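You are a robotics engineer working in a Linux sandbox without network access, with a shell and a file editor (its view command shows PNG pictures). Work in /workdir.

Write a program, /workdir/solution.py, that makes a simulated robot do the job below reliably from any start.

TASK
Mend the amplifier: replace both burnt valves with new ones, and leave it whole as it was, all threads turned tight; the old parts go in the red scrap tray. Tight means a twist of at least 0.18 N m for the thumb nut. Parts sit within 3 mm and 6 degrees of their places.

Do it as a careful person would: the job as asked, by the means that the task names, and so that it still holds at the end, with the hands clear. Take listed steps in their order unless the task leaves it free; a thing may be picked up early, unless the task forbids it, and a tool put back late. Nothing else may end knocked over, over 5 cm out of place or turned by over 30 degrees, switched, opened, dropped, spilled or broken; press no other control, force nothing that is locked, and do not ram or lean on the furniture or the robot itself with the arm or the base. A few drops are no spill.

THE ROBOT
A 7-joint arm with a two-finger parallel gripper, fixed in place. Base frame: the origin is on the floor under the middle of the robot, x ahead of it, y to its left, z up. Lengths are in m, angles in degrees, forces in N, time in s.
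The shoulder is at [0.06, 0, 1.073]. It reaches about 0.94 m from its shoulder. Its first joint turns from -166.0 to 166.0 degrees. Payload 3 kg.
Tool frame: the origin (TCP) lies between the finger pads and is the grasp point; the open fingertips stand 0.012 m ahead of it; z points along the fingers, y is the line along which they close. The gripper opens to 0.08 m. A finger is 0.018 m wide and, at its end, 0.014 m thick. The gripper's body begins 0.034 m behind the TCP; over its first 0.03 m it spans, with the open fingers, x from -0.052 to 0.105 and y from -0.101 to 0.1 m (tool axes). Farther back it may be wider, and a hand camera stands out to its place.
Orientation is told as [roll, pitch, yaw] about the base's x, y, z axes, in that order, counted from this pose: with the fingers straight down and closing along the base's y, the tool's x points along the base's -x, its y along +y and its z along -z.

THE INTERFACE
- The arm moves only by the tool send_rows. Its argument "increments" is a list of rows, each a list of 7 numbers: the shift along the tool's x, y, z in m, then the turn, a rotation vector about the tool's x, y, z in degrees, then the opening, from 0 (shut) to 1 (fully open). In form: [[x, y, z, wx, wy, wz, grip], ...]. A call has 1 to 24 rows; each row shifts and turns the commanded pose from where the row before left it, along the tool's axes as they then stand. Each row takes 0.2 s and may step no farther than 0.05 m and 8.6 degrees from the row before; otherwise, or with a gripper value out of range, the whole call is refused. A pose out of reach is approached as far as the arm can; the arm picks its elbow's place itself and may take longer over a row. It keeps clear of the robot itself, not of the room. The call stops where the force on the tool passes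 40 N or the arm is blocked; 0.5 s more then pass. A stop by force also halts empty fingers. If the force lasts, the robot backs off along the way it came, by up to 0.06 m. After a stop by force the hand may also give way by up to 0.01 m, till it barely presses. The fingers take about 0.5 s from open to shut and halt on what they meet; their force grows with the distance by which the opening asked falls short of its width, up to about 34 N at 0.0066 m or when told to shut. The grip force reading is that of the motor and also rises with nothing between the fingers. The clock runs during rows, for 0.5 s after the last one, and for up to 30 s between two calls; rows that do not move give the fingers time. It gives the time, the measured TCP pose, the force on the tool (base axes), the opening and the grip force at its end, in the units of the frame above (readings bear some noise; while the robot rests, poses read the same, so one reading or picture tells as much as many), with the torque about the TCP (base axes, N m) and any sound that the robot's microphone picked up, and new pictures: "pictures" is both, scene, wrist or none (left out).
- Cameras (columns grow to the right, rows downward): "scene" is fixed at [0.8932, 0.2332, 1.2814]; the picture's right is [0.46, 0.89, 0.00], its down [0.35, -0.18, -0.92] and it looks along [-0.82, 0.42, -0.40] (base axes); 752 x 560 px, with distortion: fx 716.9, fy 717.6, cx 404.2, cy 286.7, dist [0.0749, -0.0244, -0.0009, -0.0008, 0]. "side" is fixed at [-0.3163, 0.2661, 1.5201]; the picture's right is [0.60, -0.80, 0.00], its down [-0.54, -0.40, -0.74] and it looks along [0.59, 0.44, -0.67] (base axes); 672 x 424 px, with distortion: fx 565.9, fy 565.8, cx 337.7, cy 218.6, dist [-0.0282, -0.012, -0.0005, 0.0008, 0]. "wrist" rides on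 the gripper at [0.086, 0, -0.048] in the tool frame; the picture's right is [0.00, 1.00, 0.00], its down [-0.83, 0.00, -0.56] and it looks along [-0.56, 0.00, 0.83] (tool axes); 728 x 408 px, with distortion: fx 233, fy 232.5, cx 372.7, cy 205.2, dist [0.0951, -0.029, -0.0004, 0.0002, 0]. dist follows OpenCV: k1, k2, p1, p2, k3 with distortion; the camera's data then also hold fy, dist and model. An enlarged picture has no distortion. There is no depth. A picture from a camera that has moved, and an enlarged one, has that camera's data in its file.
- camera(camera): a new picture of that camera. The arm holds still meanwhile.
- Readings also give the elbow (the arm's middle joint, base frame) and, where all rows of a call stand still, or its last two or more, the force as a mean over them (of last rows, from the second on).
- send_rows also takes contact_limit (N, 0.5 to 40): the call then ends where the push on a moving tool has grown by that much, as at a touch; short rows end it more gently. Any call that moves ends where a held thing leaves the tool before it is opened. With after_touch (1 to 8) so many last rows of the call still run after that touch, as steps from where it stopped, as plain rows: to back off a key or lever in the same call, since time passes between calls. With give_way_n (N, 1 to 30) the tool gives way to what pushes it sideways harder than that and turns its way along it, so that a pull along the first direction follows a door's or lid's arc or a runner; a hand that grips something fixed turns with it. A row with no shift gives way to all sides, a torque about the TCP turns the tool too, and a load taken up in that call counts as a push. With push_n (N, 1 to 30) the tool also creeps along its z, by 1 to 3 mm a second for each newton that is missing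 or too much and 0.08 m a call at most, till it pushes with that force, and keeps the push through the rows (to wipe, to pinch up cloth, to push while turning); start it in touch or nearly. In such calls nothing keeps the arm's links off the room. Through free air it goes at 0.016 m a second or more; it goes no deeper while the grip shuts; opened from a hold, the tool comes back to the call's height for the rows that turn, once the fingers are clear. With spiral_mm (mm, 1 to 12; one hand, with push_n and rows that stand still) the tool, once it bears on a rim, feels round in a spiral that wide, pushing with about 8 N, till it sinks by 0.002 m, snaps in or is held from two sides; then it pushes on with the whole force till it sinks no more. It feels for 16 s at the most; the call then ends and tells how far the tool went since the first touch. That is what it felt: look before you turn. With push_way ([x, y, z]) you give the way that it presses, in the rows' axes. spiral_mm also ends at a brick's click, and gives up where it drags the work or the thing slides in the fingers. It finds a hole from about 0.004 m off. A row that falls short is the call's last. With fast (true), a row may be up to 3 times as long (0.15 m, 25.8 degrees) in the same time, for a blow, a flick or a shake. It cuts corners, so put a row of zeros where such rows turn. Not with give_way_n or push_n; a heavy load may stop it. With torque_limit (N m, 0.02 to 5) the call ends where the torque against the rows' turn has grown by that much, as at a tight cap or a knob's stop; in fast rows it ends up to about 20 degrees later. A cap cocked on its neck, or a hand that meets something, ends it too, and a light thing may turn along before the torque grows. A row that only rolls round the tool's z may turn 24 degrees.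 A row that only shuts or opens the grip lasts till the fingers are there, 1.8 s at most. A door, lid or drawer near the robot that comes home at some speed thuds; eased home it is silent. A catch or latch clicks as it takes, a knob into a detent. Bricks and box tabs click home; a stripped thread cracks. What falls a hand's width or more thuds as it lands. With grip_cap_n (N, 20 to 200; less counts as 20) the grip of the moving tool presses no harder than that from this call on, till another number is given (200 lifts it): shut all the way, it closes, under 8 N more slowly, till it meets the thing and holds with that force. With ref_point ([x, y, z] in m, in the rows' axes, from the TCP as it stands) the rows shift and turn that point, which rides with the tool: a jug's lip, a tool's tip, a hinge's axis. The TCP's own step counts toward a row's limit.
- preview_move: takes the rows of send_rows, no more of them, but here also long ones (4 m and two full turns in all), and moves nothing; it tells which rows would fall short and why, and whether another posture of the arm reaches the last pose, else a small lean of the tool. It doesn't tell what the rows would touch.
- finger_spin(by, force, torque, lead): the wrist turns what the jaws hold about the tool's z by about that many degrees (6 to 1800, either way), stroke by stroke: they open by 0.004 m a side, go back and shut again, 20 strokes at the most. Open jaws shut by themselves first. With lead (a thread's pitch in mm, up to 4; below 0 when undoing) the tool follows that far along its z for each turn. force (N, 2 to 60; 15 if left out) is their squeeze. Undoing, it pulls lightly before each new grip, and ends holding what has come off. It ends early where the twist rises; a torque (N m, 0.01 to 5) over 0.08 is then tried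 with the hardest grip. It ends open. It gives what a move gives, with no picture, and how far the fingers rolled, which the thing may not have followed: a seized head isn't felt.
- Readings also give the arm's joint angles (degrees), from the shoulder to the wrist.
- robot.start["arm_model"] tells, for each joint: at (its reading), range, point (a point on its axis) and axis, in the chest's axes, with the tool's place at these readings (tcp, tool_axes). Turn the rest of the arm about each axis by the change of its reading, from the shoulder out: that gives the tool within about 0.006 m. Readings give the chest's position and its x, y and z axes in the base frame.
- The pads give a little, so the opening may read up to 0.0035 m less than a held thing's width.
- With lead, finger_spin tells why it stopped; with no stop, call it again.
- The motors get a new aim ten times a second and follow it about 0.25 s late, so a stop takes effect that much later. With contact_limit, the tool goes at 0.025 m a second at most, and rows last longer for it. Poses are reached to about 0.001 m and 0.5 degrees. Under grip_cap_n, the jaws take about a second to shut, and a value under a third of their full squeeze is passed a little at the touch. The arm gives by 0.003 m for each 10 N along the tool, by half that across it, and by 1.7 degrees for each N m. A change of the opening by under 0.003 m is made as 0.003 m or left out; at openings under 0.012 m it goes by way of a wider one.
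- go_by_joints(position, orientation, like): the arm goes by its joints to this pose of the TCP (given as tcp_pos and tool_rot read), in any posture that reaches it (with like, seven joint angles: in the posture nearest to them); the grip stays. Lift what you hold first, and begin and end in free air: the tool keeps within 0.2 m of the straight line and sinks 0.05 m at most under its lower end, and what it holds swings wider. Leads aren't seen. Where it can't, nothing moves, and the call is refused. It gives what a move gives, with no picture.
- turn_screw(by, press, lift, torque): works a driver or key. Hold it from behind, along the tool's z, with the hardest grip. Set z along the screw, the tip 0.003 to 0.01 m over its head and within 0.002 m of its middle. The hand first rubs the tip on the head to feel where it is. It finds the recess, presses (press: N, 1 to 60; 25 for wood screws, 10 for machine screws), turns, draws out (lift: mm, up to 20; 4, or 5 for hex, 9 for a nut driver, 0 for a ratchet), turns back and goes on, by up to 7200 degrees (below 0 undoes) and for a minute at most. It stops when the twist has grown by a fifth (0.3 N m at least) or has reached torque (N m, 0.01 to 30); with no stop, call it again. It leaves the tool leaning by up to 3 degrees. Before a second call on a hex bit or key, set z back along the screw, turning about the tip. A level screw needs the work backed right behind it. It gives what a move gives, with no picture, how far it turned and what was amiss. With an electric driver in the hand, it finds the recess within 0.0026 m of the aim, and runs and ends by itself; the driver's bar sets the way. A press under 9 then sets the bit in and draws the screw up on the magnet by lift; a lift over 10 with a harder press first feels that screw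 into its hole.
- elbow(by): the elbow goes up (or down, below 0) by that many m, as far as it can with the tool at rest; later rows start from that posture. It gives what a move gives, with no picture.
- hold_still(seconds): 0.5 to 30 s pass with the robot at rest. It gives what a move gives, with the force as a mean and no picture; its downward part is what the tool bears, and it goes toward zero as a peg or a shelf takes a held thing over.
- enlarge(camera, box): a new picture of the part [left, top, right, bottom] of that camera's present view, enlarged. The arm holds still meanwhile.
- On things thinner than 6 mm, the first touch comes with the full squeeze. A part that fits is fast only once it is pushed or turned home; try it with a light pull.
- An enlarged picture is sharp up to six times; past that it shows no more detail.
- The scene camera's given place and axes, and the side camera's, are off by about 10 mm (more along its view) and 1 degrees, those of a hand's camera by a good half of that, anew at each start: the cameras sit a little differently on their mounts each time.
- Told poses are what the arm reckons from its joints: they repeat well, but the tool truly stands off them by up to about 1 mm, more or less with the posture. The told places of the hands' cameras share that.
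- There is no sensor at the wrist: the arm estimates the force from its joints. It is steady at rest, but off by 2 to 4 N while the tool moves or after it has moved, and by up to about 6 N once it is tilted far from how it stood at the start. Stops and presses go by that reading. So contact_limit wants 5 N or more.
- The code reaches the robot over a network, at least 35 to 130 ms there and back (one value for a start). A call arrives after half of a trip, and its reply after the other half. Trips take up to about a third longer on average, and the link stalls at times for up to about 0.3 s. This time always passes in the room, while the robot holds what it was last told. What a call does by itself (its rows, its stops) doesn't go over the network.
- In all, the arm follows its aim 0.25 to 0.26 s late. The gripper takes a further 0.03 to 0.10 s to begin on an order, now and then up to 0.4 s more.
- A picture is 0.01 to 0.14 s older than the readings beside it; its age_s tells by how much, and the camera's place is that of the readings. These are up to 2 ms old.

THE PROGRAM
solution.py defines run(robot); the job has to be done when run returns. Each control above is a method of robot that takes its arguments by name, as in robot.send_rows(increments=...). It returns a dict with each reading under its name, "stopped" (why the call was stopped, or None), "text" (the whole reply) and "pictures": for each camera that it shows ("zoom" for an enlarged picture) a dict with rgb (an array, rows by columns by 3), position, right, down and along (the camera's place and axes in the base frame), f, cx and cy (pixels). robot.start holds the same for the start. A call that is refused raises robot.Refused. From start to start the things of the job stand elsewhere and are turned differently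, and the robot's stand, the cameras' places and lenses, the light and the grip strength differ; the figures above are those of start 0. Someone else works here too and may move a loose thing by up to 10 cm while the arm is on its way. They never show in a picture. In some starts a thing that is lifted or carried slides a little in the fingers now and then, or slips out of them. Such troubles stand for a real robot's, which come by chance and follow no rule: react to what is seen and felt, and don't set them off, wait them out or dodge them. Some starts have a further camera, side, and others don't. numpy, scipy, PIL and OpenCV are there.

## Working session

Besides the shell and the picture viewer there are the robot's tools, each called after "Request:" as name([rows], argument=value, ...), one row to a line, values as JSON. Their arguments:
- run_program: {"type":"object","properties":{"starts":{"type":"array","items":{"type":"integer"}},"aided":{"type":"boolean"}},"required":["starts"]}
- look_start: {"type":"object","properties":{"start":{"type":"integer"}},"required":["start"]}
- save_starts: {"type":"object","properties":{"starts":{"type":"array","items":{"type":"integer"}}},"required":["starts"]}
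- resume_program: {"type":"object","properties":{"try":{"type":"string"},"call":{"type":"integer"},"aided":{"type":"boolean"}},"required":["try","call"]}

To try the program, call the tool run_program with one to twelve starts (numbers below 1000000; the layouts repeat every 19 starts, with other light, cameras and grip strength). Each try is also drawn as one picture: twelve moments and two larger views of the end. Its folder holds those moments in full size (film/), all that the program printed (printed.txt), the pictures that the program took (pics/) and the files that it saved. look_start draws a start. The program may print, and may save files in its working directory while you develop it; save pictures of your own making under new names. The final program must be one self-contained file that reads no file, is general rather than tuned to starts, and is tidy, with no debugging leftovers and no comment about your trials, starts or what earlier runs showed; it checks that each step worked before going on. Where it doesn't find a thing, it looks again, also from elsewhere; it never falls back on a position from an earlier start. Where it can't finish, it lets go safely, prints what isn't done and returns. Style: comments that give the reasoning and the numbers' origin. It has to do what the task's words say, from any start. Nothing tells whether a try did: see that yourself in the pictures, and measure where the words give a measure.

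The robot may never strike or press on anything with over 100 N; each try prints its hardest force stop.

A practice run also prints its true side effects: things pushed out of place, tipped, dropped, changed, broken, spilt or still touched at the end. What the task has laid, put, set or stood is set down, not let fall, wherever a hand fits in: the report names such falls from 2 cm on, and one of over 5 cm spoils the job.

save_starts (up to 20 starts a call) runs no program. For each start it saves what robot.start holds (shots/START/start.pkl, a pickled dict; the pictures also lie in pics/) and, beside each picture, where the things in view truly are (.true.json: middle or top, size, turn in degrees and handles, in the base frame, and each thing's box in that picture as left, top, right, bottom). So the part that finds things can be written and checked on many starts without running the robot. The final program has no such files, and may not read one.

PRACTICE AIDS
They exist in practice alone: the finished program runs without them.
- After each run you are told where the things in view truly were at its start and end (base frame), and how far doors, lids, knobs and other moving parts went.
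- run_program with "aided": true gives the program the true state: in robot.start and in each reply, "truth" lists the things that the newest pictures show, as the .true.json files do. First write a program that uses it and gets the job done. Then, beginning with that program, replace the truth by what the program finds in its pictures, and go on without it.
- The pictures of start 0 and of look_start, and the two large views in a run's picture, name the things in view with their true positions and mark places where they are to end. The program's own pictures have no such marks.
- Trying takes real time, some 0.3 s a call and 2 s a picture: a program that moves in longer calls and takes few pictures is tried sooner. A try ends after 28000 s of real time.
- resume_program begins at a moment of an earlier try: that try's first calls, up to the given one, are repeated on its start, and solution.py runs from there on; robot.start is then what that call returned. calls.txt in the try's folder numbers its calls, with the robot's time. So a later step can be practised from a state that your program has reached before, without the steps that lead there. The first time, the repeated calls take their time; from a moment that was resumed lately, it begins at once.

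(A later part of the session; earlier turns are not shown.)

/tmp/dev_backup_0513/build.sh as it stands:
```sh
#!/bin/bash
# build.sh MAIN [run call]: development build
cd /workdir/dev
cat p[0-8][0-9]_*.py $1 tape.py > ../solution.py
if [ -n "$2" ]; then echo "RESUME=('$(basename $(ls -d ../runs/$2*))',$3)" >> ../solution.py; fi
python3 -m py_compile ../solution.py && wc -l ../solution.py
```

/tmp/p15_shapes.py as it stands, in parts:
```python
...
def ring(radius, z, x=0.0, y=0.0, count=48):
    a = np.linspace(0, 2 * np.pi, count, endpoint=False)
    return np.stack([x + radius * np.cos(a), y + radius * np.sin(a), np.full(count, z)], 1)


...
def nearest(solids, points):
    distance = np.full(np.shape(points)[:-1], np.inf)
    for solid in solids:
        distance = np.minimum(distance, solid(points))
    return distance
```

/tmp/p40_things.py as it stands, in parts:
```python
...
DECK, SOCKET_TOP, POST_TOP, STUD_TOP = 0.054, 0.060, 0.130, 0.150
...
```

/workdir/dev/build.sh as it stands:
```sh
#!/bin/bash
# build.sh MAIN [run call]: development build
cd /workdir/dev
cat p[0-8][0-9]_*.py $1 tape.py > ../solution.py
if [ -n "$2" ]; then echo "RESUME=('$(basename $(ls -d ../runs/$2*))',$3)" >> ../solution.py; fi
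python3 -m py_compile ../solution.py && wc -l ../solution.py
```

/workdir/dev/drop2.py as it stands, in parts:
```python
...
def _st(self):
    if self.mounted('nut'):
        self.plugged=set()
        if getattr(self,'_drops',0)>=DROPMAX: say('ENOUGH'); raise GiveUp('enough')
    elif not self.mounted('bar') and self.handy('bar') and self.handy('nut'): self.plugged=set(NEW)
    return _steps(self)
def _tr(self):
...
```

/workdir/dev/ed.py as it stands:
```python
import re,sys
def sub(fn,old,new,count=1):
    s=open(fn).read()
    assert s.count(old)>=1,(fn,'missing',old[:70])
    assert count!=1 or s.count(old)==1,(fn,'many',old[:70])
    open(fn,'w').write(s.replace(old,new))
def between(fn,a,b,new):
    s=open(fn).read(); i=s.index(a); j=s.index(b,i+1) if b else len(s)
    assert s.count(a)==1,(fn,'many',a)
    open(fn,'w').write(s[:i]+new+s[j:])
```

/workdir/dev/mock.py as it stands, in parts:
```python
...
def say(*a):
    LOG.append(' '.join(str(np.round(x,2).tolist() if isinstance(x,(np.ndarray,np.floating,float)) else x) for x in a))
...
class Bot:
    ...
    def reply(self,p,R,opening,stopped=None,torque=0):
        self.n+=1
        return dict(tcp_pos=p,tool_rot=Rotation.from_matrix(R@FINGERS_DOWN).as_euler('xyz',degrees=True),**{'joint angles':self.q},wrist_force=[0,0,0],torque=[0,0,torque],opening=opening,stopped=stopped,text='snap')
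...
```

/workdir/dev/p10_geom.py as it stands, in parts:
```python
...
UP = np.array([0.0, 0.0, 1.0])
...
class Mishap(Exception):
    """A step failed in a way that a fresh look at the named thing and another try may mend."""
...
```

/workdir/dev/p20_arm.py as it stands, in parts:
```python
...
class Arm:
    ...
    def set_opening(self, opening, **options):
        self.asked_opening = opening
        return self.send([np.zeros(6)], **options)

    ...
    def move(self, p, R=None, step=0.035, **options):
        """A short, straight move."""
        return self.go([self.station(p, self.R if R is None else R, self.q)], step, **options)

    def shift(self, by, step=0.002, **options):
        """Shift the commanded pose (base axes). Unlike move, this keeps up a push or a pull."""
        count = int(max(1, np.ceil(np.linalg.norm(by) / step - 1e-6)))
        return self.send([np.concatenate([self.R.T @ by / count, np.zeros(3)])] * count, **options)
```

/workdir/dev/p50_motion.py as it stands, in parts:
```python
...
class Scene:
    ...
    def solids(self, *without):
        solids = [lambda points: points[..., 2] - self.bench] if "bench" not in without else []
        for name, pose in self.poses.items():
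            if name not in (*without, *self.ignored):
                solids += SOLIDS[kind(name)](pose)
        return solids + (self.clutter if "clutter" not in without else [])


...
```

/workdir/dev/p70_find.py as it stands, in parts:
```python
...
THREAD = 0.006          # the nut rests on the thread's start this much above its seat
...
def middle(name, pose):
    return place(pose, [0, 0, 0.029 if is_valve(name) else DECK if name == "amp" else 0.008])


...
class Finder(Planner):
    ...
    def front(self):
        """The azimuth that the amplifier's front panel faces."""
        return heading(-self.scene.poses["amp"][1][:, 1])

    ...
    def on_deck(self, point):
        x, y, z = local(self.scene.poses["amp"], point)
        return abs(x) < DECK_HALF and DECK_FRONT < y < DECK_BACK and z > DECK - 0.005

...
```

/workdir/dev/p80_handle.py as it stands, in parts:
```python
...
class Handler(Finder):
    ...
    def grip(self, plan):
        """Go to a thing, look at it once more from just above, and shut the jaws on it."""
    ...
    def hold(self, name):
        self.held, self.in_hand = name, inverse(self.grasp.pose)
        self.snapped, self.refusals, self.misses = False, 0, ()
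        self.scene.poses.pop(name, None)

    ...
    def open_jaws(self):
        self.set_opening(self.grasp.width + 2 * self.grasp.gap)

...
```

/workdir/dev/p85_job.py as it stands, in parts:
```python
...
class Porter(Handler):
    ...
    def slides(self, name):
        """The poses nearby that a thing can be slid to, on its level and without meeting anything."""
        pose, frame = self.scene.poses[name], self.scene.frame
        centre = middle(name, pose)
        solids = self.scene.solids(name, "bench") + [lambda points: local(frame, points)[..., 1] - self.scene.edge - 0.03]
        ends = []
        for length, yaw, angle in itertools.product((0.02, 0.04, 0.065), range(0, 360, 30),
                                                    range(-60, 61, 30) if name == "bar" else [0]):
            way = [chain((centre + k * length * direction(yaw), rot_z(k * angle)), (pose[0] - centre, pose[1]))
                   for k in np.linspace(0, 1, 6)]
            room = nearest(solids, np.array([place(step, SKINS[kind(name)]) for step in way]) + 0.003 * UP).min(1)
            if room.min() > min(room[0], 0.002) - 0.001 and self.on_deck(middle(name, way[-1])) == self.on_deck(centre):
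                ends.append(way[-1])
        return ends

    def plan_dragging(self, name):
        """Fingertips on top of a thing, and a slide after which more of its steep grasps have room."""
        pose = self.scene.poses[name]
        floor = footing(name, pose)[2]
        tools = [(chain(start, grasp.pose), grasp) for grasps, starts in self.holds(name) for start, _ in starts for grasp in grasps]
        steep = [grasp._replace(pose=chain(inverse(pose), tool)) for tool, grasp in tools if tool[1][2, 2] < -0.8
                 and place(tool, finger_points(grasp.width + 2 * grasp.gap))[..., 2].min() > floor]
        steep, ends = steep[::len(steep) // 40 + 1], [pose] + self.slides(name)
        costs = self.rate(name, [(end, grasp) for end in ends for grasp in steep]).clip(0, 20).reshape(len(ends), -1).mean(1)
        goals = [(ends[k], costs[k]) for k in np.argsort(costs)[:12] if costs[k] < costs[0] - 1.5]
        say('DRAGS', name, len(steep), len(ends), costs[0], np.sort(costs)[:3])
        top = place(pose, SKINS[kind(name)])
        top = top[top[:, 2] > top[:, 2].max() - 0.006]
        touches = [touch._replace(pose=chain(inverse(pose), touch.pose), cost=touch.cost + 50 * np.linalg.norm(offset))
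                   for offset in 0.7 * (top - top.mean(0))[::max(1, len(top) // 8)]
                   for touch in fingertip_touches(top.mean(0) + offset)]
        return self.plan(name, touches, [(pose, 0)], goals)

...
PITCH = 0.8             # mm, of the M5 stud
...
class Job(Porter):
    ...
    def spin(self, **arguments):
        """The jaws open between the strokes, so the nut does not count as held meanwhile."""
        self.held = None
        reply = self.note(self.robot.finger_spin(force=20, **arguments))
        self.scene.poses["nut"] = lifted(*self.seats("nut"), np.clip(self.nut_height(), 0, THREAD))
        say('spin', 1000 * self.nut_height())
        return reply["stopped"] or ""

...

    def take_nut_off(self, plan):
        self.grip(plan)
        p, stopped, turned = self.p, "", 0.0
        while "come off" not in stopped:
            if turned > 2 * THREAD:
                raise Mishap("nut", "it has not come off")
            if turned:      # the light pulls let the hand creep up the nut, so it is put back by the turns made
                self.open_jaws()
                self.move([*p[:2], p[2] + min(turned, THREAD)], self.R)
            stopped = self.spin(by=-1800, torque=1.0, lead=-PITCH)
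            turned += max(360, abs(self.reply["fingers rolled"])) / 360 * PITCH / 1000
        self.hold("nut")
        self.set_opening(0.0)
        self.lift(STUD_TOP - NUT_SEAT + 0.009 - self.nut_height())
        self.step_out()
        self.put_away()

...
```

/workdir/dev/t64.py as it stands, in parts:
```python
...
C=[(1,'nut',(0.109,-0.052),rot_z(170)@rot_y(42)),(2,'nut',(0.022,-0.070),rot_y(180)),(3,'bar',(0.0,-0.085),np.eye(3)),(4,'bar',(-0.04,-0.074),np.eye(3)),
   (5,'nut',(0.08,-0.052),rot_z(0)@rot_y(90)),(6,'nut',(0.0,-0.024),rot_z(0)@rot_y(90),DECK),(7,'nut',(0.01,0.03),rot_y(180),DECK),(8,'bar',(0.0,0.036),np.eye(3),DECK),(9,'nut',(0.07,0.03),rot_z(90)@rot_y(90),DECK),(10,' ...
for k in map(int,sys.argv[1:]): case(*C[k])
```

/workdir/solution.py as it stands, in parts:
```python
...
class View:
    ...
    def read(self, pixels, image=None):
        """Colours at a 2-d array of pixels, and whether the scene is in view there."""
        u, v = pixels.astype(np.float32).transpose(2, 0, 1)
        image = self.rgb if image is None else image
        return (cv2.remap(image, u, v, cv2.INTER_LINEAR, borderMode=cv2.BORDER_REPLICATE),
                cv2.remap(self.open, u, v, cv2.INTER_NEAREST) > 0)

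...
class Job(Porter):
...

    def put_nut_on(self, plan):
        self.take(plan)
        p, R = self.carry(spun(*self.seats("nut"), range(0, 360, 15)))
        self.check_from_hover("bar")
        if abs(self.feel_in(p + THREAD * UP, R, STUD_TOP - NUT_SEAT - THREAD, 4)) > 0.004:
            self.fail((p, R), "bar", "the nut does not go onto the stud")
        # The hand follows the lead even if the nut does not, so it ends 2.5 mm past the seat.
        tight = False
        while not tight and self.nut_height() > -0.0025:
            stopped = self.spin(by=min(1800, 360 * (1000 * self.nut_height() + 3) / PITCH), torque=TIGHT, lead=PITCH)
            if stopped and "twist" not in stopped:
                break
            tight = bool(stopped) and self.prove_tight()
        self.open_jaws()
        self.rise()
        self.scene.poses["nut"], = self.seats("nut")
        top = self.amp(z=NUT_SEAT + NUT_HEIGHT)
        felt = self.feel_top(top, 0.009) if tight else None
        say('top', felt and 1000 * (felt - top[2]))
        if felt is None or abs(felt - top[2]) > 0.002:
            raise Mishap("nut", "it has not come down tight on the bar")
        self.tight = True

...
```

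Request:
run_program(starts=[1], aided=true)

```text
start 1: the program ran to its end; ended at 1084 s after 330 calls; force stops 0; side effects: none; picture: runs/032_start1/film.png
truly, at the start (base frame, m): retainer bar middle [0.562, 0.477, 0.874], turned -45.0 degrees; power valve middle [0.88, 0.284, 0.755], turned 129.0 degrees; power valve middle [0.796, 0.255, 0.755], turned 36.0 degrees; thumb nut middle [0.562, 0.477, 0.885], turned -45.0 degrees; burnt valve middle [0.535, 0.504, 0.829], turned -45.0 degrees; burnt valve middle [0.589, 0.45, 0.829], turned -45.0 degrees; red scrap tray top [0.693, 0.179, 0.744], turned 140.0 degrees; amplifier chassis middle [0.587, 0.502, 0.815], turned -45.0 degrees
truly, at the end (base frame, m): retainer bar middle [0.582, 0.501, 0.798], turned -45.0 degrees; power valve middle [0.88, 0.284, 0.755], turned 129.0 degrees; power valve middle [0.808, 0.316, 0.793], turned -106.0 degrees; thumb nut middle [0.463, 0.426, 0.747], turned -85.0 degrees; burnt valve middle [0.728, 0.158, 0.76], turned -42.0 degrees; burnt valve middle [0.663, 0.203, 0.76], turned -38.0 degrees; red scrap tray top [0.693, 0.178, 0.744], turned 140.0 degrees; valve holder middle [0.79, 0.346, 0.752], turned -59.0 degrees; scrap tray middle [0.693, 0.178, 0.756], turned -40.0 degrees; bridge pickup middle [0.937, 0.159, 0.761], turned 45.0 degrees; large pickup ring middle [0.887, 0.11, 0.757], turned 45.0 degrees; neck pickup middle [0.982, 0.204, 0.761], turned 45.0 degrees; parts board middle [0.896, 0.118, 0.749], turned -45.0 degrees; leaflet middle [0.789, 0.569, 0.882], turned -46.0 degrees; switch washer middle [0.771, 0.058, 0.756], turned -45.0 degrees; small pickup ring middle [0.839, 0.062, 0.757], turned 45.0 degrees
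nut: it has not come off
bar: it slipped out of the fingers
nut: it slipped out of the fingers
nut: it slipped out of the fingers
bar: it slipped out of the fingers
Giving up: the hand has no room for the next step.
Not done: new 1 is not plugged in; the bar is not on; the nut is not back on tight
```

```bash
cd /workdir/dev; ./dr 032 | grep -v TRUTH; ALL=1 W=300 ./lg 032_start1 53 68 | cut -c1-300
```

```text
== 032_start1
@72 MISHAP nut: it has not come off
@104 DROPPED bar [-104.74,-176.13,59.18]
@111 examine bar 0.97 [-107.55,-180.08,7.98] 0.68
@111   tilt 0
@111 PLAN bar 0.80
@163 DROPPED nut [-36.96,-109.27,78.78]
@170 examine nut 0.99 [-27.29,-102.16,7.97] 44.91
@170   tilt 0
@170 PLAN bar 1.56
@237 DROPPED nut [-44.39,-114.99,59.98]
@244 examine nut 0.99 [-33.70,-106.03,7.96] 44.91
@244   tilt 0
@244 PLAN bar 1.56
@270 DROPPED bar [-0.02,0.69,168.18]
@276 examine bar 0.31 [4.17,-10.37,138.04] -0.87
@282 examine bar 0.96 [-2.75,31.30,61.82] 0.10
@282   tilt 0
@282 PLAN old 0
@329 GIVEUP the hand has no room for the next step 
#53 send_r 1r grip_ca=40.0 t108 [0.5616,0.4775,0.8921] [0,0,135] F [2,3,1] Tz -0.01 o 0.0251 34 q [39,37,6,93,-4,51,-89] 
#54 finger force=20 by=-1800 torque=1.0 lead=-0.8 t170 [0.5614,0.4782,0.8967] [1,0,-105] F [0,1,0] Tz -0.2 o 0.0394 0 q [10,45,42,91,-35,57,-192]  fingers rolled: -840.0 strokes: 6
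@54 spin 4.6864
#55 send_r 1r t171 [0.5614,0.4782,0.8967] [1,0,-105] F [0,1,0] Tz -0.2 o 0.0444 0 q [10,45,42,91,-35,57,-192] 
#56 send_r 1r t172 [0.5612,0.4771,0.8935] [1,0,-105] F [0,1,0] Tz -0.1 o 0.0444 0 q [10,45,42,91,-35,57,-192] 
#57 finger force=20 by=-1800 torque=1.0 lead=-0.8 t244 [0.561,0.4777,0.8983] [1,0,-105] F [0,1,0] Tz 0.03 o 0.0405 0 q [8,47,46,91,-38,58,-191]  fingers rolled: -900.0 strokes: 6
@57 spin 6.2858
#58 send_r 1r t245 [0.561,0.4776,0.8983] [1,0,-105] F [0,1,0] Tz 0.04 o 0.0444 0 q [8,47,46,91,-38,58,-191] 
#59 send_r 1r t246 [0.5621,0.4778,0.8964] [1,0,-105] F [0,1,0] Tz -0.06 o 0.0444 0 q [8,47,45,91,-38,58,-191] 
#60 finger force=20 by=-1800 torque=1.0 lead=-0.8 t310 [0.5611,0.478,0.8996] [0,1,155] F [0,0,-1] Tz -0.02 o 0.04 0 q [19,40,30,92,-24,54,-97] it turns too hard,or the strokes slip,at about 0.62 N m fingers rolled: -580.0 strokes: 6
@60 spin 7.5861
#61 send_r 1r t310 [0.5611,0.478,0.8996] [0,1,155] F [0,0,-1] Tz -0.03 o 0.044 0 q [19,40,30,92,-24,54,-97] 
#62 send_r 1r t311 [0.5615,0.4777,0.8969] [0,1,155] F [0,0,0] Tz 0.08 o 0.044 0 q [19,40,30,92,-24,54,-97] 
#63 finger force=20 by=-1800 torque=1.0 lead=-0.8 t383 [0.5609,0.4772,0.9034] [0,0,-106] F [0,0,0] Tz -0.02 o 0.04 0 q [7,47,47,91,-38,60,-190]  fingers rolled: -820.0 strokes: 8
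@63 spin 11.3852
#64 send_r 1r t384 [0.5609,0.4772,0.9034] [0,0,-106] F [0,0,0] Tz -0.02 o 0.044 0 q [7,47,47,91,-38,60,-190] 
#65 send_r 1r t385 [0.5612,0.4776,0.8981] [0,0,-106] F [-1,0,0] Tz -0.16 o 0.044 0 q [7,47,46,90,-38,59,-190] 
#66 finger force=20 by=-1800 torque=1.0 lead=-0.8 t459 [0.5605,0.477,0.9056] [1,0,-105] F [0,0,0] Tz 0.05 o 0.0398 0 q [7,46,47,91,-38,59,-190]  fingers rolled: -900.0 strokes: 6
@66 spin 13.5858
#67 send_r 1r t460 [0.5606,0.477,0.9056] [1,0,-105] F [0,0,0] Tz 0.05 o 0.0438 0 q [7,46,47,91,-38,59,-190] 
#68 send_r 1r t461 [0.5613,0.4771,0.8985] [1,0,-105] F [0,-1,0] Tz 0.06 o 0.0438 0 q [7,47,46,91,-39,59,-190] 
```

View /workdir/runs/032_start1/film.png

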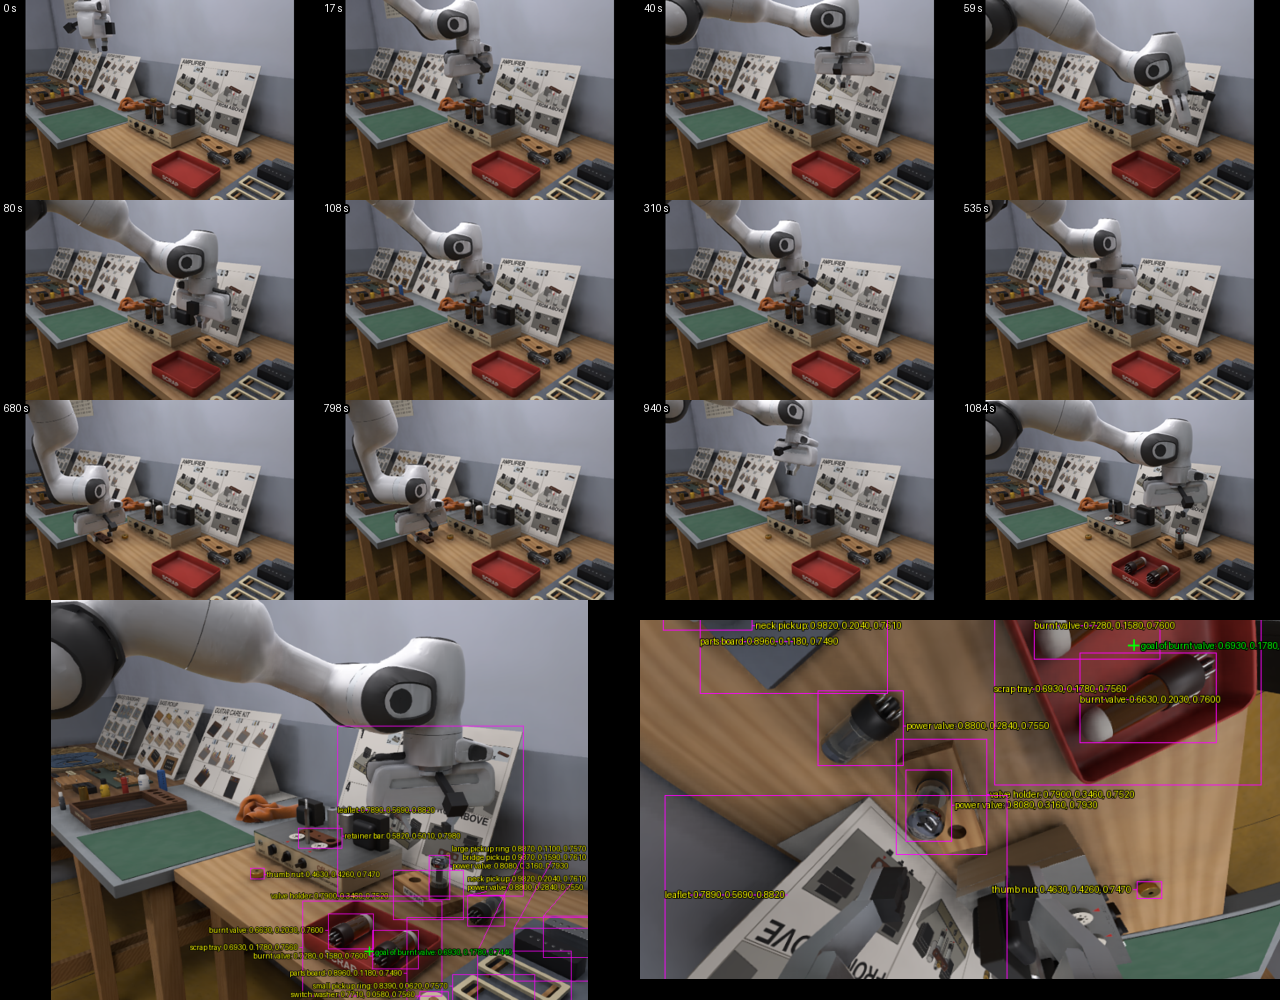

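```bash
cd /workdir/dev; ALL=1 W=260 ./lg 032_start1 69 92 | cut -c1-260 | grep -v enlarge; ./lg 032_start1 0 53 | grep "calibrate\|confirm nut" | tail -3 | cut -c1-200; for r in 031_start1 024_start77; do ./lg $r 0 53 | grep "calibrate" | tail -1 | cut -c1-120; done
```

```text
#69 finger force=20 by=-1800 torque=1.0 lead=-0.8 t535 [0.5602,0.4761,0.9053] [0,1,-105] F [-1,0,-1] Tz -0.02 o 0.0398 0 q [6,46,47,92,-38,58,-190]  fingers rolled: -900.0 strokes: 6
@69 spin 13.2864
#70 send_r 1r t536 [0.5602,0.4761,0.9053] [0,1,-105] F [-1,0,-1] Tz -0.02 o 0.0438 0 q [6,46,47,92,-38,58,-190] 
#71 send_r 1r t537 [0.5613,0.4772,0.8984] [0,1,-105] F [-2,0,-1] Tz 0.08 o 0.0438 0 q [7,47,47,91,-39,58,-190] 
#72 finger force=20 by=-1800 torque=1.0 lead=-0.8 t612 [0.5602,0.4763,0.9046] [0,1,-105] F [-1,0,0] Tz -0.07 o 0.0398 0 q [6,46,48,92,-38,58,-190]  fingers rolled: -900.0 strokes: 6
@72 spin 12.5868
@72 MISHAP nut: it has not come off
#73 send_r 4r t613 [0.5602,0.4759,0.9499] [0,1,-105] F [0,0,-1] Tz -0.03 o 0.0438 0 q [4,43,50,91,-36,62,-192] 
#74 send_r 6r t615 [0.532,0.4469,0.9731] [0,15,-135] F [0,0,0] Tz 0.04 o 0.0438 0 q [-4,26,50,114,-32,37,-160] 
#76 send_r 15r t619 [0.5002,0.395,0.9503] [0,0,135] F [-1,0,-1] Tz -0.02 o 0.0438 0 q [7,19,37,116,-15,49,-82] 
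@77 amp again 0.9433 [-1.0158,-0.7344,0.2028] [0.0083,0.0072,0.2761]
#78 send_r 6r t621 [0.5423,0.5449,0.9906] [0,0,90] F [0,-1,0] Tz -0.11 o 0.0438 0 q [30,40,27,76,-18,68,-32] 
#80 send_r 2r t622 [0.561,0.4779,0.9654] [0,0,90] F [-1,-1,0] Tz -0.05 o 0.0438 0 q [22,34,27,90,-17,60,-37] 
@81 examine nut 0.968 [-0.0277,-1.2508,152.2831] -0.0
@81   tilt 0
@81 TRUTH retainer bar [2.0,-1.0,135.0] tilt 0 yaw 0
@81 TRUTH thumb nut [1.0,-1.0,152.0] tilt 0 yaw -114
@81 PLAN nut 0.0001 [0.0,0.0,14.8] [0.0,0.0,-1.0] 26.0 goal [-0.0277,-1.2508,152.2831]
#82 send_r 1r t624 [0.5603,0.4765,0.9436] [0,0,90] F [-1,-2,0] Tz 0.02 o 0.0438 0 q [22,35,26,91,-17,58,-37] 
@83 confirm nut 0.9996 [-0.0351,0.0392,-0.0912] 0.0
#84 send_r 20r contact=6.0 t628 [0.5608,0.4768,0.8982] [0,0,90] F [-1,0,-1] Tz -0.02 o 0.0438 0 q [23,39,25,92,-19,53,-36] 
@84 lower [0.3753,0.1738,-0.0981]
#85 send_r 1r grip_ca=40.0 t630 [0.5605,0.4768,0.898] [0,0,90] F [-1,0,-1] Tz -0.08 o 0.0235 33 q [23,39,25,92,-19,53,-35] 
#86 send_r 2r t631 [0.5607,0.4762,0.9119] [0,0,90] F [-1,0,-1] Tz -0.11 o 0.0235 34 q [23,38,25,92,-18,55,-36] 
#87 send_r 4r t632 [0.505,0.4192,0.9121] [0,0,90] F [0,-1,-1] Tz 0.05 o 0.0235 34 q [17,25,28,113,-15,46,-36] 
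#88 send_r 6r t634 [0.4488,0.4277,0.7988] [0,0,46] F [-1,0,0] Tz -0.12 o 0.0235 34 q [32,32,15,120,-17,30,14] 
#90 send_r 24r contact=6.0 t639 [0.4476,0.4277,0.7547] [0,0,45] F [-1,-2,1] Tz -0.03 o 0.0235 34 q [33,38,13,118,-18,26,16] stopped in row 21: TOUCH
@90 lower [-0.6681,-0.1172,0.685]
#91 send_r 1r t640 [0.4476,0.4277,0.7546] [0,0,45] F [-1,-1,0] Tz -0.03 o 0.0436 0 q [33,38,13,118,-18,26,16] 
#92 send_r 4r t642 [0.4478,0.4283,0.799] [0,0,45] F [0,-1,0] Tz -0.05 o 0.0436 0 q [32,32,15,120,-16,30,14] 
@14 calibrate [0.5613,0.4775,0.7398] -44.8882 0.9268 [0.0053,0.0021,-0.0058,0.2351,0.1236,0.4271]
@20 calibrate [0.5613,0.4775,0.7392] -44.91 0.9255 [0.0053,0.0017,-0.0054,0.2131,0.1094,0.4416]
@51 confirm nut 0.8125 [-0.0789,0.5865,-0.0547] 0.0
@20 calibrate [0.5614,0.4777,0.7392] -44.8757 0.9282 [0.0055,0.0016,-0.0054,0.2351,0.1266,0.3958]
@20 calibrate [0.562,0.4775,0.7398] -45.0745 0.901 [-0.0015,-0.0008,0.0074,-0.1616,0.0828,0.5557]
```

```bash
cd /workdir/dev; python3 - <<'E'
from ed import *
sub('p85_job.py','''itertools.product((0.02, 0.04, 0.065), range(0, 360, 30),''','''itertools.product((0.02, 0.04, 0.065, 0.11), range(0, 360, 30),''')
sub('p85_job.py','''for k in np.linspace(0, 1, 6)]''','''for k in np.linspace(0, 1, 9)]''')
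sub('p85_job.py','''            if room.min() > min(room[0], 0.002) - 0.001 and self.on_deck(middle(name, way[-1])) == self.on_deck(centre):
''','''            level = all(self.on_deck(point) == self.on_deck(centre) for point in middle(name, way[-1]) + ring(0.015, 0.0, count=4))
            if level and room.min() > min(room[0], 0.002) - 0.001:
''')
sub('p85_job.py','''        goals = [(ends[k], costs[k]) for k in np.argsort(costs)[:12] if costs[k] < costs[0] - 1.5]
''','''        # Where it takes more than one slide, room at the height of the hand's body shows the way.
        above = np.array([middle(name, end) + 0.05 * UP for end in ends])
        costs -= 150 * nearest(self.scene.solids(name, "bench"), above).clip(0, 0.05)
        goals = [(ends[k], costs[k]) for k in np.argsort(costs)[:12] if costs[k] < costs[0] - 1]
''')
between('p85_job.py','''    def take_nut_off(self, plan):''','''        self.hold("nut")''','''    def nut_is_free(self):
        """On its thread it resists a pull of 3.5 mm with 12 N, about half of what would tip the amplifier."""
        self.set_opening(0.0)
        z = self.p[2]
        self.shift(0.0035 * UP)
        risen = self.p[2] - z
        say('free?', 1000 * risen, self.force)
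        self.shift(-0.0035 * UP)
        return risen > 0.0025

    def take_nut_off(self, plan):
        self.grip(plan)
        p, turned = self.p, 0.0
        while "come off" not in self.spin(by=-1800, torque=1.0, lead=-PITCH):
            turned += max(360, abs(self.reply["fingers rolled"])) / 360 * PITCH / 1000
            # The strokes' light pulls let the hand creep up the nut, and they miss one that binds a little.
            self.open_jaws()
            self.move([*p[:2], p[2] + min(turned, THREAD)], self.R)
            if turned > 0.75 * THREAD and self.nut_is_free():
                break
            if turned > 2 * THREAD:
                raise Mishap("nut", "it has not come off")
''')
sub('t64.py',"(8,'bar',(0.0,0.036),np.eye(3),DECK)","(8,'bar',(-0.003,0.0325),np.eye(3),DECK)")
E
time ./mk t64.py 6 7 0 2 | cut -c1-620
```

```text
nut (0.01, 0.03): 7 FAIL recovered 81s 88calls >bar c3 L0 >old0 c4 L39 z44 >old1 c5 L19 z44 >nut c71 L0 >nut c59 L20 B-19/-26 >nut c41 L14 B3/13 >nut c23 L19 B-14/-4
    ['DRAGS nut 37 14 16.04 [13.69, 14.06, 14.47]', 'DRAGS nut 37 14 16.04 [13.69, 14.06, 14.47]', 'DRAG nut [4.32, 25.8, 82.6] [-0.3, -0.17, -0.94] [-38.64, 10.35, 0.0] 0.0', 'DRAGS nut 37 17 13.69 [7.29, 12.93, 13.69]', 'DRAG nut [-28.54, 42.82, 80.99] [0.3, -0.17, -0.94] [-106.25, -28.47, 0.0] 0.0']
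nut (0.109, -0.052): 1 FAIL recovered 22s 38calls >bar c3 L0 >old0 c4 L29 z44 >old1 c4 L39 z44 B11/83
    ['DRAGS nut 36 24 17.63 [-2.51, -2.48, -0.43]', 'DRAG nut [112.81, -57.29, 35.35] [0.0, 0.0, -1.0] [-28.47, -106.25, 0.0] 0.0']
bar (-0.003, 0.0325): 8 FAIL the hand has no room for the next step 19s 27calls >old0 c3 L39 z50 >old1 c4 L29 z44
    ['DRAGS bar 35 7 15.99 [14.15, 14.24, 14.31]', 'DRAG bar [-32.79, 33.03, 78.24] [0.3, -0.17, -0.94] [-19.32, 5.18, 0.0] 0.0', 'DRAGS bar 35 5 14.31 [14.15, 14.15, 14.31]', 'DRAGS bar 35 5 14.31 [13.76, 14.15, 14.31]']
bar (0.0, -0.085): 3 FAIL recovered 14s 27calls >old0 c4 L39 z44 >old1 c6 L29 z44 B8/52
    ['DRAGS bar 35 61 14.79 [3.39, 4.17, 6.38]', 'DRAG bar [-2.79, -96.87, 20.0] [0.0, 0.0, -1.0] [77.78, -77.78, 0.0] 0.0']
real	1m45.039s
user	2m10.047s
sys	0m3.441s
```

```bash
cd /workdir/dev; python3 - <<'E'
from ed import *
sub('p85_job.py','''itertools.product((0.02, 0.04, 0.065, 0.11), range(0, 360, 30),''','''itertools.product((0.02, 0.04, 0.065, 0.11), self.front() + np.arange(0, 360, 30),''')
E
time ./mk t64.py 7 6 | cut -c1-920
```

```text
bar (-0.003, 0.0325): 8 FAIL recovered 17s 37calls >old0 c3 L39 z50 >old1 c4 L29 z44 >bar c9 L14
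    ['DRAGS bar 35 14 15.99 [13.44, 13.82, 14.36]', 'DRAG bar [-32.79, 33.03, 78.24] [0.3, -0.17, -0.94] [-110.0, -0.0, 0.0] 0.0']
nut (0.01, 0.03): 7 FAIL recovered 89s 87calls >bar c3 L0 >old0 c4 L39 z44 >old1 c5 L19 z44 >nut c72 L0 >nut c59 L20 B-19/-26 >nut c41 L14 B3/13 >nut c23 L19 B-14/-4
    ['DRAGS nut 37 19 16.04 [14.33, 14.42, 14.42]', 'DRAGS nut 37 19 16.04 [12.65, 14.06, 14.42]', 'DRAG nut [4.32, 25.8, 82.6] [-0.3, -0.17, -0.94] [-40.0, -0.0, 0.0] 0.0', 'DRAGS nut 37 17 14.42 [13.93, 14.01, 14.42]', 'DRAGS nut 37 17 14.42 [12.68, 13.93, 14.01]', 'DRAG nut [-29.9, 32.46, 80.99] [0.3, -0.17, -0.94] [-65.0, -0.0, 0.0] 0.0']
real	1m31.489s
user	1m40.314s
sys	0m2.751s
```

```bash
cd /workdir/dev; python3 - <<'E'
s=open('../runs/032_start1/solution.py').read()
i=s.index('    def take_nut_off(self, plan):'); j=s.index('    def put_nut_on(self, plan):')
old='class _Old:\n'+s[i:j]+'Job.take_nut_off=_Old.take_nut_off\n'
open('tmp_main.py','w').write(old+open('drop2.py').read())
E
./lg 032_start1 282 329 | grep -v "^#" | grep "PLAN" | cut -c1-60; ./build.sh tmp_main.py 032_start1 300
```

```text
@282 PLAN old 0 3.8676 [0.0,0.0,44.0] [0.5,0.0,-0.866] 28.6 
@296 PLAN old 1 4.0576 [0.0,0.0,44.0] [0.5,0.0,-0.866] 28.6 
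@309 PLAN new 1 16.1983 [-7.8785,0.0,50.3892] [0.9848,0.0,-0
2617 ../solution.py
```

```bash
cd /workdir/dev; sed -i "s/^    return _steps(self)/    elif self.strays() and not self.mounted('bar'): self.plugged=set()\n    return _steps(self)/" drop2.py tmp_main.py; ./build.sh tmp_main.py 032_start1 309
```

```text
2618 ../solution.py
```

Request:
resume_program(try="runs/032_start1", call=309, aided=true)

```text
start 1: the program ran to its end; ended at 1317 s after 162 calls; force stops 0; side effects: none; picture: runs/033_start1/film.png
truly, at the start (base frame, m): retainer bar middle [0.562, 0.477, 0.874], turned -45.0 degrees; power valve middle [0.88, 0.284, 0.755], turned 129.0 degrees; power valve middle [0.796, 0.255, 0.755], turned 36.0 degrees; thumb nut middle [0.562, 0.477, 0.885], turned -45.0 degrees; burnt valve middle [0.535, 0.504, 0.829], turned -45.0 degrees; burnt valve middle [0.589, 0.45, 0.829], turned -45.0 degrees; red scrap tray top [0.693, 0.179, 0.744], turned 140.0 degrees; amplifier chassis middle [0.587, 0.502, 0.815], turned -45.0 degrees
truly, at the end (base frame, m): retainer bar middle [0.561, 0.476, 0.874], turned -45.0 degrees; power valve middle [0.88, 0.284, 0.755], turned 129.0 degrees; power valve middle [0.796, 0.255, 0.755], turned 36.0 degrees; thumb nut middle [0.561, 0.476, 0.891], turned 53.0 degrees; burnt valve middle [0.728, 0.158, 0.76], turned -42.0 degrees; burnt valve middle [0.663, 0.203, 0.76], turned -38.0 degrees; red scrap tray top [0.693, 0.178, 0.744], turned 140.0 degrees; amplifier chassis middle [0.585, 0.501, 0.815], turned -45.0 degrees; leaflet middle [0.789, 0.569, 0.882], turned -46.0 degrees; valve holder middle [0.79, 0.346, 0.752], turned -59.0 degrees; scrap tray middle [0.693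, 0.178, 0.756], turned -40.0 degrees; duster middle [0.4, 0.819, 0.757], its own corners [[0.311, 0.814, 0.741], [0.344, 0.753, 0.75], [0.493, 0.885, 0.741], [0.378, 0.901, 0.742]], 26% lying open
nut: it has not come off
bar: it slipped out of the fingers
nut: it slipped out of the fingers
nut: it slipped out of the fingers
bar: it slipped out of the fingers
bar: it slipped out of the fingers
bar: it slipped out of the fingers
Giving up: enough.
Not done: new 0 is not plugged in; new 1 is not plugged in; the nut is not back on tight
```

```bash
cd /workdir/dev; ALL=1 W=220 ./lg 033_start1 310 335 | grep -v "enlarge\|TRUTH thumb" | head -40; ./dr 033 | tail -14
```

```text
#310 send_r 14r t1035 [0.5601,0.5239,0.8607] [-20,0,60] F [0,0,-1] Tz 0.08 o 0.0 26 q [47,44,4,86,-30,50,9] 
#311 send_r 22r contact=6.0 t1040 [0.5612,0.5236,0.8156] [-20,0,60] F [-1,-1,-1] Tz 0.1 o 0.0 27 q [47,49,4,84,-31,48,10] stopped in row 22: TOUCH
@311 lower [0.1786,0.0196,-1.6728]
#312 send_r 24r push_n=6.0 push_wa=[0.0,0.342,0.94] t1046 [0.4949,0.5901,0.8138] [-20,0,60] F [0,-2,8] Tz 0.0 o 0.0 26 q [54,52,5,79,-30,52,16] 
#313 send_r 4r push_n=6.0 push_wa=[0.0,0.342,0.94] t1047 [0.4839,0.6008,0.8137] [-20,0,60] F [1,-1,6] Tz 0.1 o 0.0 27 q [55,53,5,77,-30,53,17] 
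#314 send_r 4r t1048 [0.483,0.6005,0.8566] [-20,0,60] F [0,-1,0] Tz 0.08 o 0.0 26 q [55,48,6,79,-29,56,16] 
#315 send_r 3r t1050 [0.5232,0.5951,0.9317] [0,0,60] F [-1,0,-1] Tz -0.05 o 0.0 27 q [42,47,16,70,-12,64,-2] 
#317 send_r 3r t1051 [0.5264,0.5531,0.91] [0,0,75] F [-2,-1,0] Tz 0.16 o 0.0 26 q [36,42,18,82,-15,58,-17] 
@318 examine bar 0.9825 [-108.2255,33.5851,61.4679] 2.1569
@318   tilt 0
@318 TRUTH retainer bar [-107.0,34.0,59.0] tilt 0 yaw 2
@318 PLAN bar 7.9074 [-49.0023,0.0,15.2047] [0.2588,0.0,-0.9659] 32.0 goal [-105.2059,-174.3228,8.0]
#319 send_r 12r t1055 [0.4733,0.6111,0.8521] [0,15,138] F [-1,-2,0] Tz 0.15 o 0.0484 0 q [45,53,20,72,-35,64,-62] 
@320 confirm bar 0.9683 [0.1526,-0.3647,0.0844] -0.0214
#321 send_r 19r contact=6.0 t1060 [0.4723,0.6101,0.8075] [0,15,137] F [0,0,0] Tz -0.09 o 0.0484 0 q [46,57,19,71,-36,62,-60] 
@321 lower [-0.2753,-0.4978,-0.4772]
#322 send_r 1r grip_ca=40.0 t1061 [0.4722,0.61,0.8075] [0,15,137] F [0,0,0] Tz -0.09 o 0.031 34 q [46,57,19,71,-36,62,-60] 
#323 send_r 4r t1063 [0.4724,0.6088,0.8524] [0,15,137] F [-1,0,-1] Tz -0.02 o 0.031 34 q [45,53,20,73,-34,64,-62] 
#324 send_r 24r t1068 [0.4111,0.4313,0.8332] [5,8,-13] F [-2,0,-1] Tz 0.03 o 0.031 34 q [39,24,10,126,11,30,52] 
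#325 send_r 7r t1070 [0.3992,0.3944,0.7984] [0,15,-45] F [-1,0,-1] Tz 0.07 o 0.031 35 q [37,25,10,132,25,25,68] 
#327 send_r 24r contact=6.0 t1076 [0.3972,0.3938,0.7538] [0,15,-45] F [-1,-2,1] Tz 0.09 o 0.031 34 q [36,32,11,130,27,20,66] stopped in row 22: TOUCH
@327 lower [-1.2519,0.0866,-0.6198]
#328 send_r 1r t1076 [0.3971,0.3939,0.7538] [0,15,-45] F [-1,-1,0] Tz 0.0 o 0.0482 0 q [36,32,11,130,27,20,66] 
#329 send_r 4r t1078 [0.3977,0.3936,0.7991] [0,15,-45] F [-3,-1,0] Tz -0.01 o 0.0482 0 q [37,25,10,132,26,25,68] 
#330 send_r 7r t1080 [0.3877,0.3837,0.8781] [0,0,-15] F [-1,-1,-1] Tz -0.14 o 0.0482 0 q [46,11,4,137,-2,32,66] 
#332 send_r 13r t1083 [0.3869,0.4027,0.8552] [0,0,75] F [-1,0,-2] Tz 0.01 o 0.0482 0 q [33,17,17,134,-9,30,-18] 
@333 examine bar 0.9783 [-105.7862,-175.0458,8.1109] -179.317
@333   tilt 0
@333 TRUTH retainer bar [-105.0,-174.0,5.0] tilt 0 yaw -179
@333 PLAN bar 1.1021 [0.0,0.0,13.8] [0.0,0.0,-1.0] 32.0 goal [0.0,0.0,138.0]
#334 send_r 9r t1087 [0.3629,0.4278,0.7981] [0,0,136] F [-2,0,1] Tz 0.04 o 0.0482 0 q [28,28,24,131,-25,26,-63] 
@335 confirm bar 0.9896 [-0.3764,0.3763,-0.1683] -0.0986
@347 TRUTH thumb nut [-33,-106,8] tilt 0 yaw -40
@347 PLAN bar 0.88
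@414 DROPPED bar [-29.18,-108.86,146.38]
@421 examine bar 0.95 [5.48,-80.44,8.04] 167.78
@421   tilt 0
@421 TRUTH retainer bar [6,-80,5] tilt 0 yaw 168
@421 TRUTH thumb nut [-45,-114,8] tilt 0 yaw 6
@421 DRAG bar [30.77,-97.37,20.04] [-0,0,-1] [28.98,-45.93,0] -60.0
@429 examine bar 0.89 [60.26,-109.71,8.06] 113.12
@429   tilt 0
@429 TRUTH retainer bar [61,-110,5] tilt 0 yaw 113
@429 TRUTH thumb nut [-45,-114,8] tilt 0 yaw 6
@429 PLAN bar 3.87
@470 GIVEUP enough 
```

```bash
cd /workdir/dev; ls; cat build.sh; cat mk; wc -l p*.py
```

```text
base0.py
build.sh
dbg.py
dr
drop.py
drop2.py
e1.py
e10.py
e11.py
e2.py
e3.py
e4.py
e5.py
e6.py
e7.py
e8.py
e9.py
ed.py
layouts.pkl
lg
lib.py
logpics.py
main.py
mis
mk
mk19.py
mock.py
moved.py
offline.py
p10_geom.py
p15_shapes.py
p20_arm.py
p25_hand.py
p30_vision.py
p40_things.py
p50_motion.py
p60_plan.py
p70_find.py
p80_handle.py
p85_job.py
pv
slips.py
t1.py
t10.py
t11.py
t12.py
t13.py
t14.py
t15.py
t16.py
t17.py
t18.py
t19.py
t2.py
t20.py
t21.py
t22.py
t23.py
t24.py
t25.py
t26.py
t27.py
t3.py
t30.py
t31.py
t32.py
t33.py
t4.py
t40.py
t41.py
t42.py
t43.py
t44.py
t5.py
t50.py
t51.py
t52.py
t53.py
t54.py
t55.py
t6.py
t60.py
t61.py
t62.py
t63.py
t64.py
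t7.py
t8.py
t9.py
tape.py
tmp_main.py
tq.py
util.py
v1
v2
v3
#!/bin/bash
# build.sh MAIN [run call]: development build
cd /workdir/dev
cat p[0-8][0-9]_*.py $1 tape.py > ../solution.py
if [ -n "$2" ]; then echo "RESUME=('$(basename $(ls -d ../runs/$2*))',$3)" >> ../solution.py; fi
python3 -m py_compile ../solution.py && wc -l ../solution.py
#!/bin/bash
# mk SCRIPT args... : run on two cores, args dealt alternately
export OMP_NUM_THREADS=1 OPENBLAS_NUM_THREADS=1; s=$1; shift; a=(); b=(); k=0
for x in "$@"; do if ((k++%2)); then b+=($x); else a+=($x); fi; done
python3 $s "${a[@]}" > /tmp/m0.txt 2>&1 & python3 $s "${b[@]}" > /tmp/m1.txt 2>&1; wait; cat /tmp/m0.txt /tmp/m1.txt
    96 p10_geom.py
    76 p15_shapes.py
   156 p20_arm.py
    42 p25_hand.py
   262 p30_vision.py
   371 p40_things.py
   269 p50_motion.py
   189 p60_plan.py
   365 p70_find.py
   154 p80_handle.py
   515 p85_job.py
  2495 total
```

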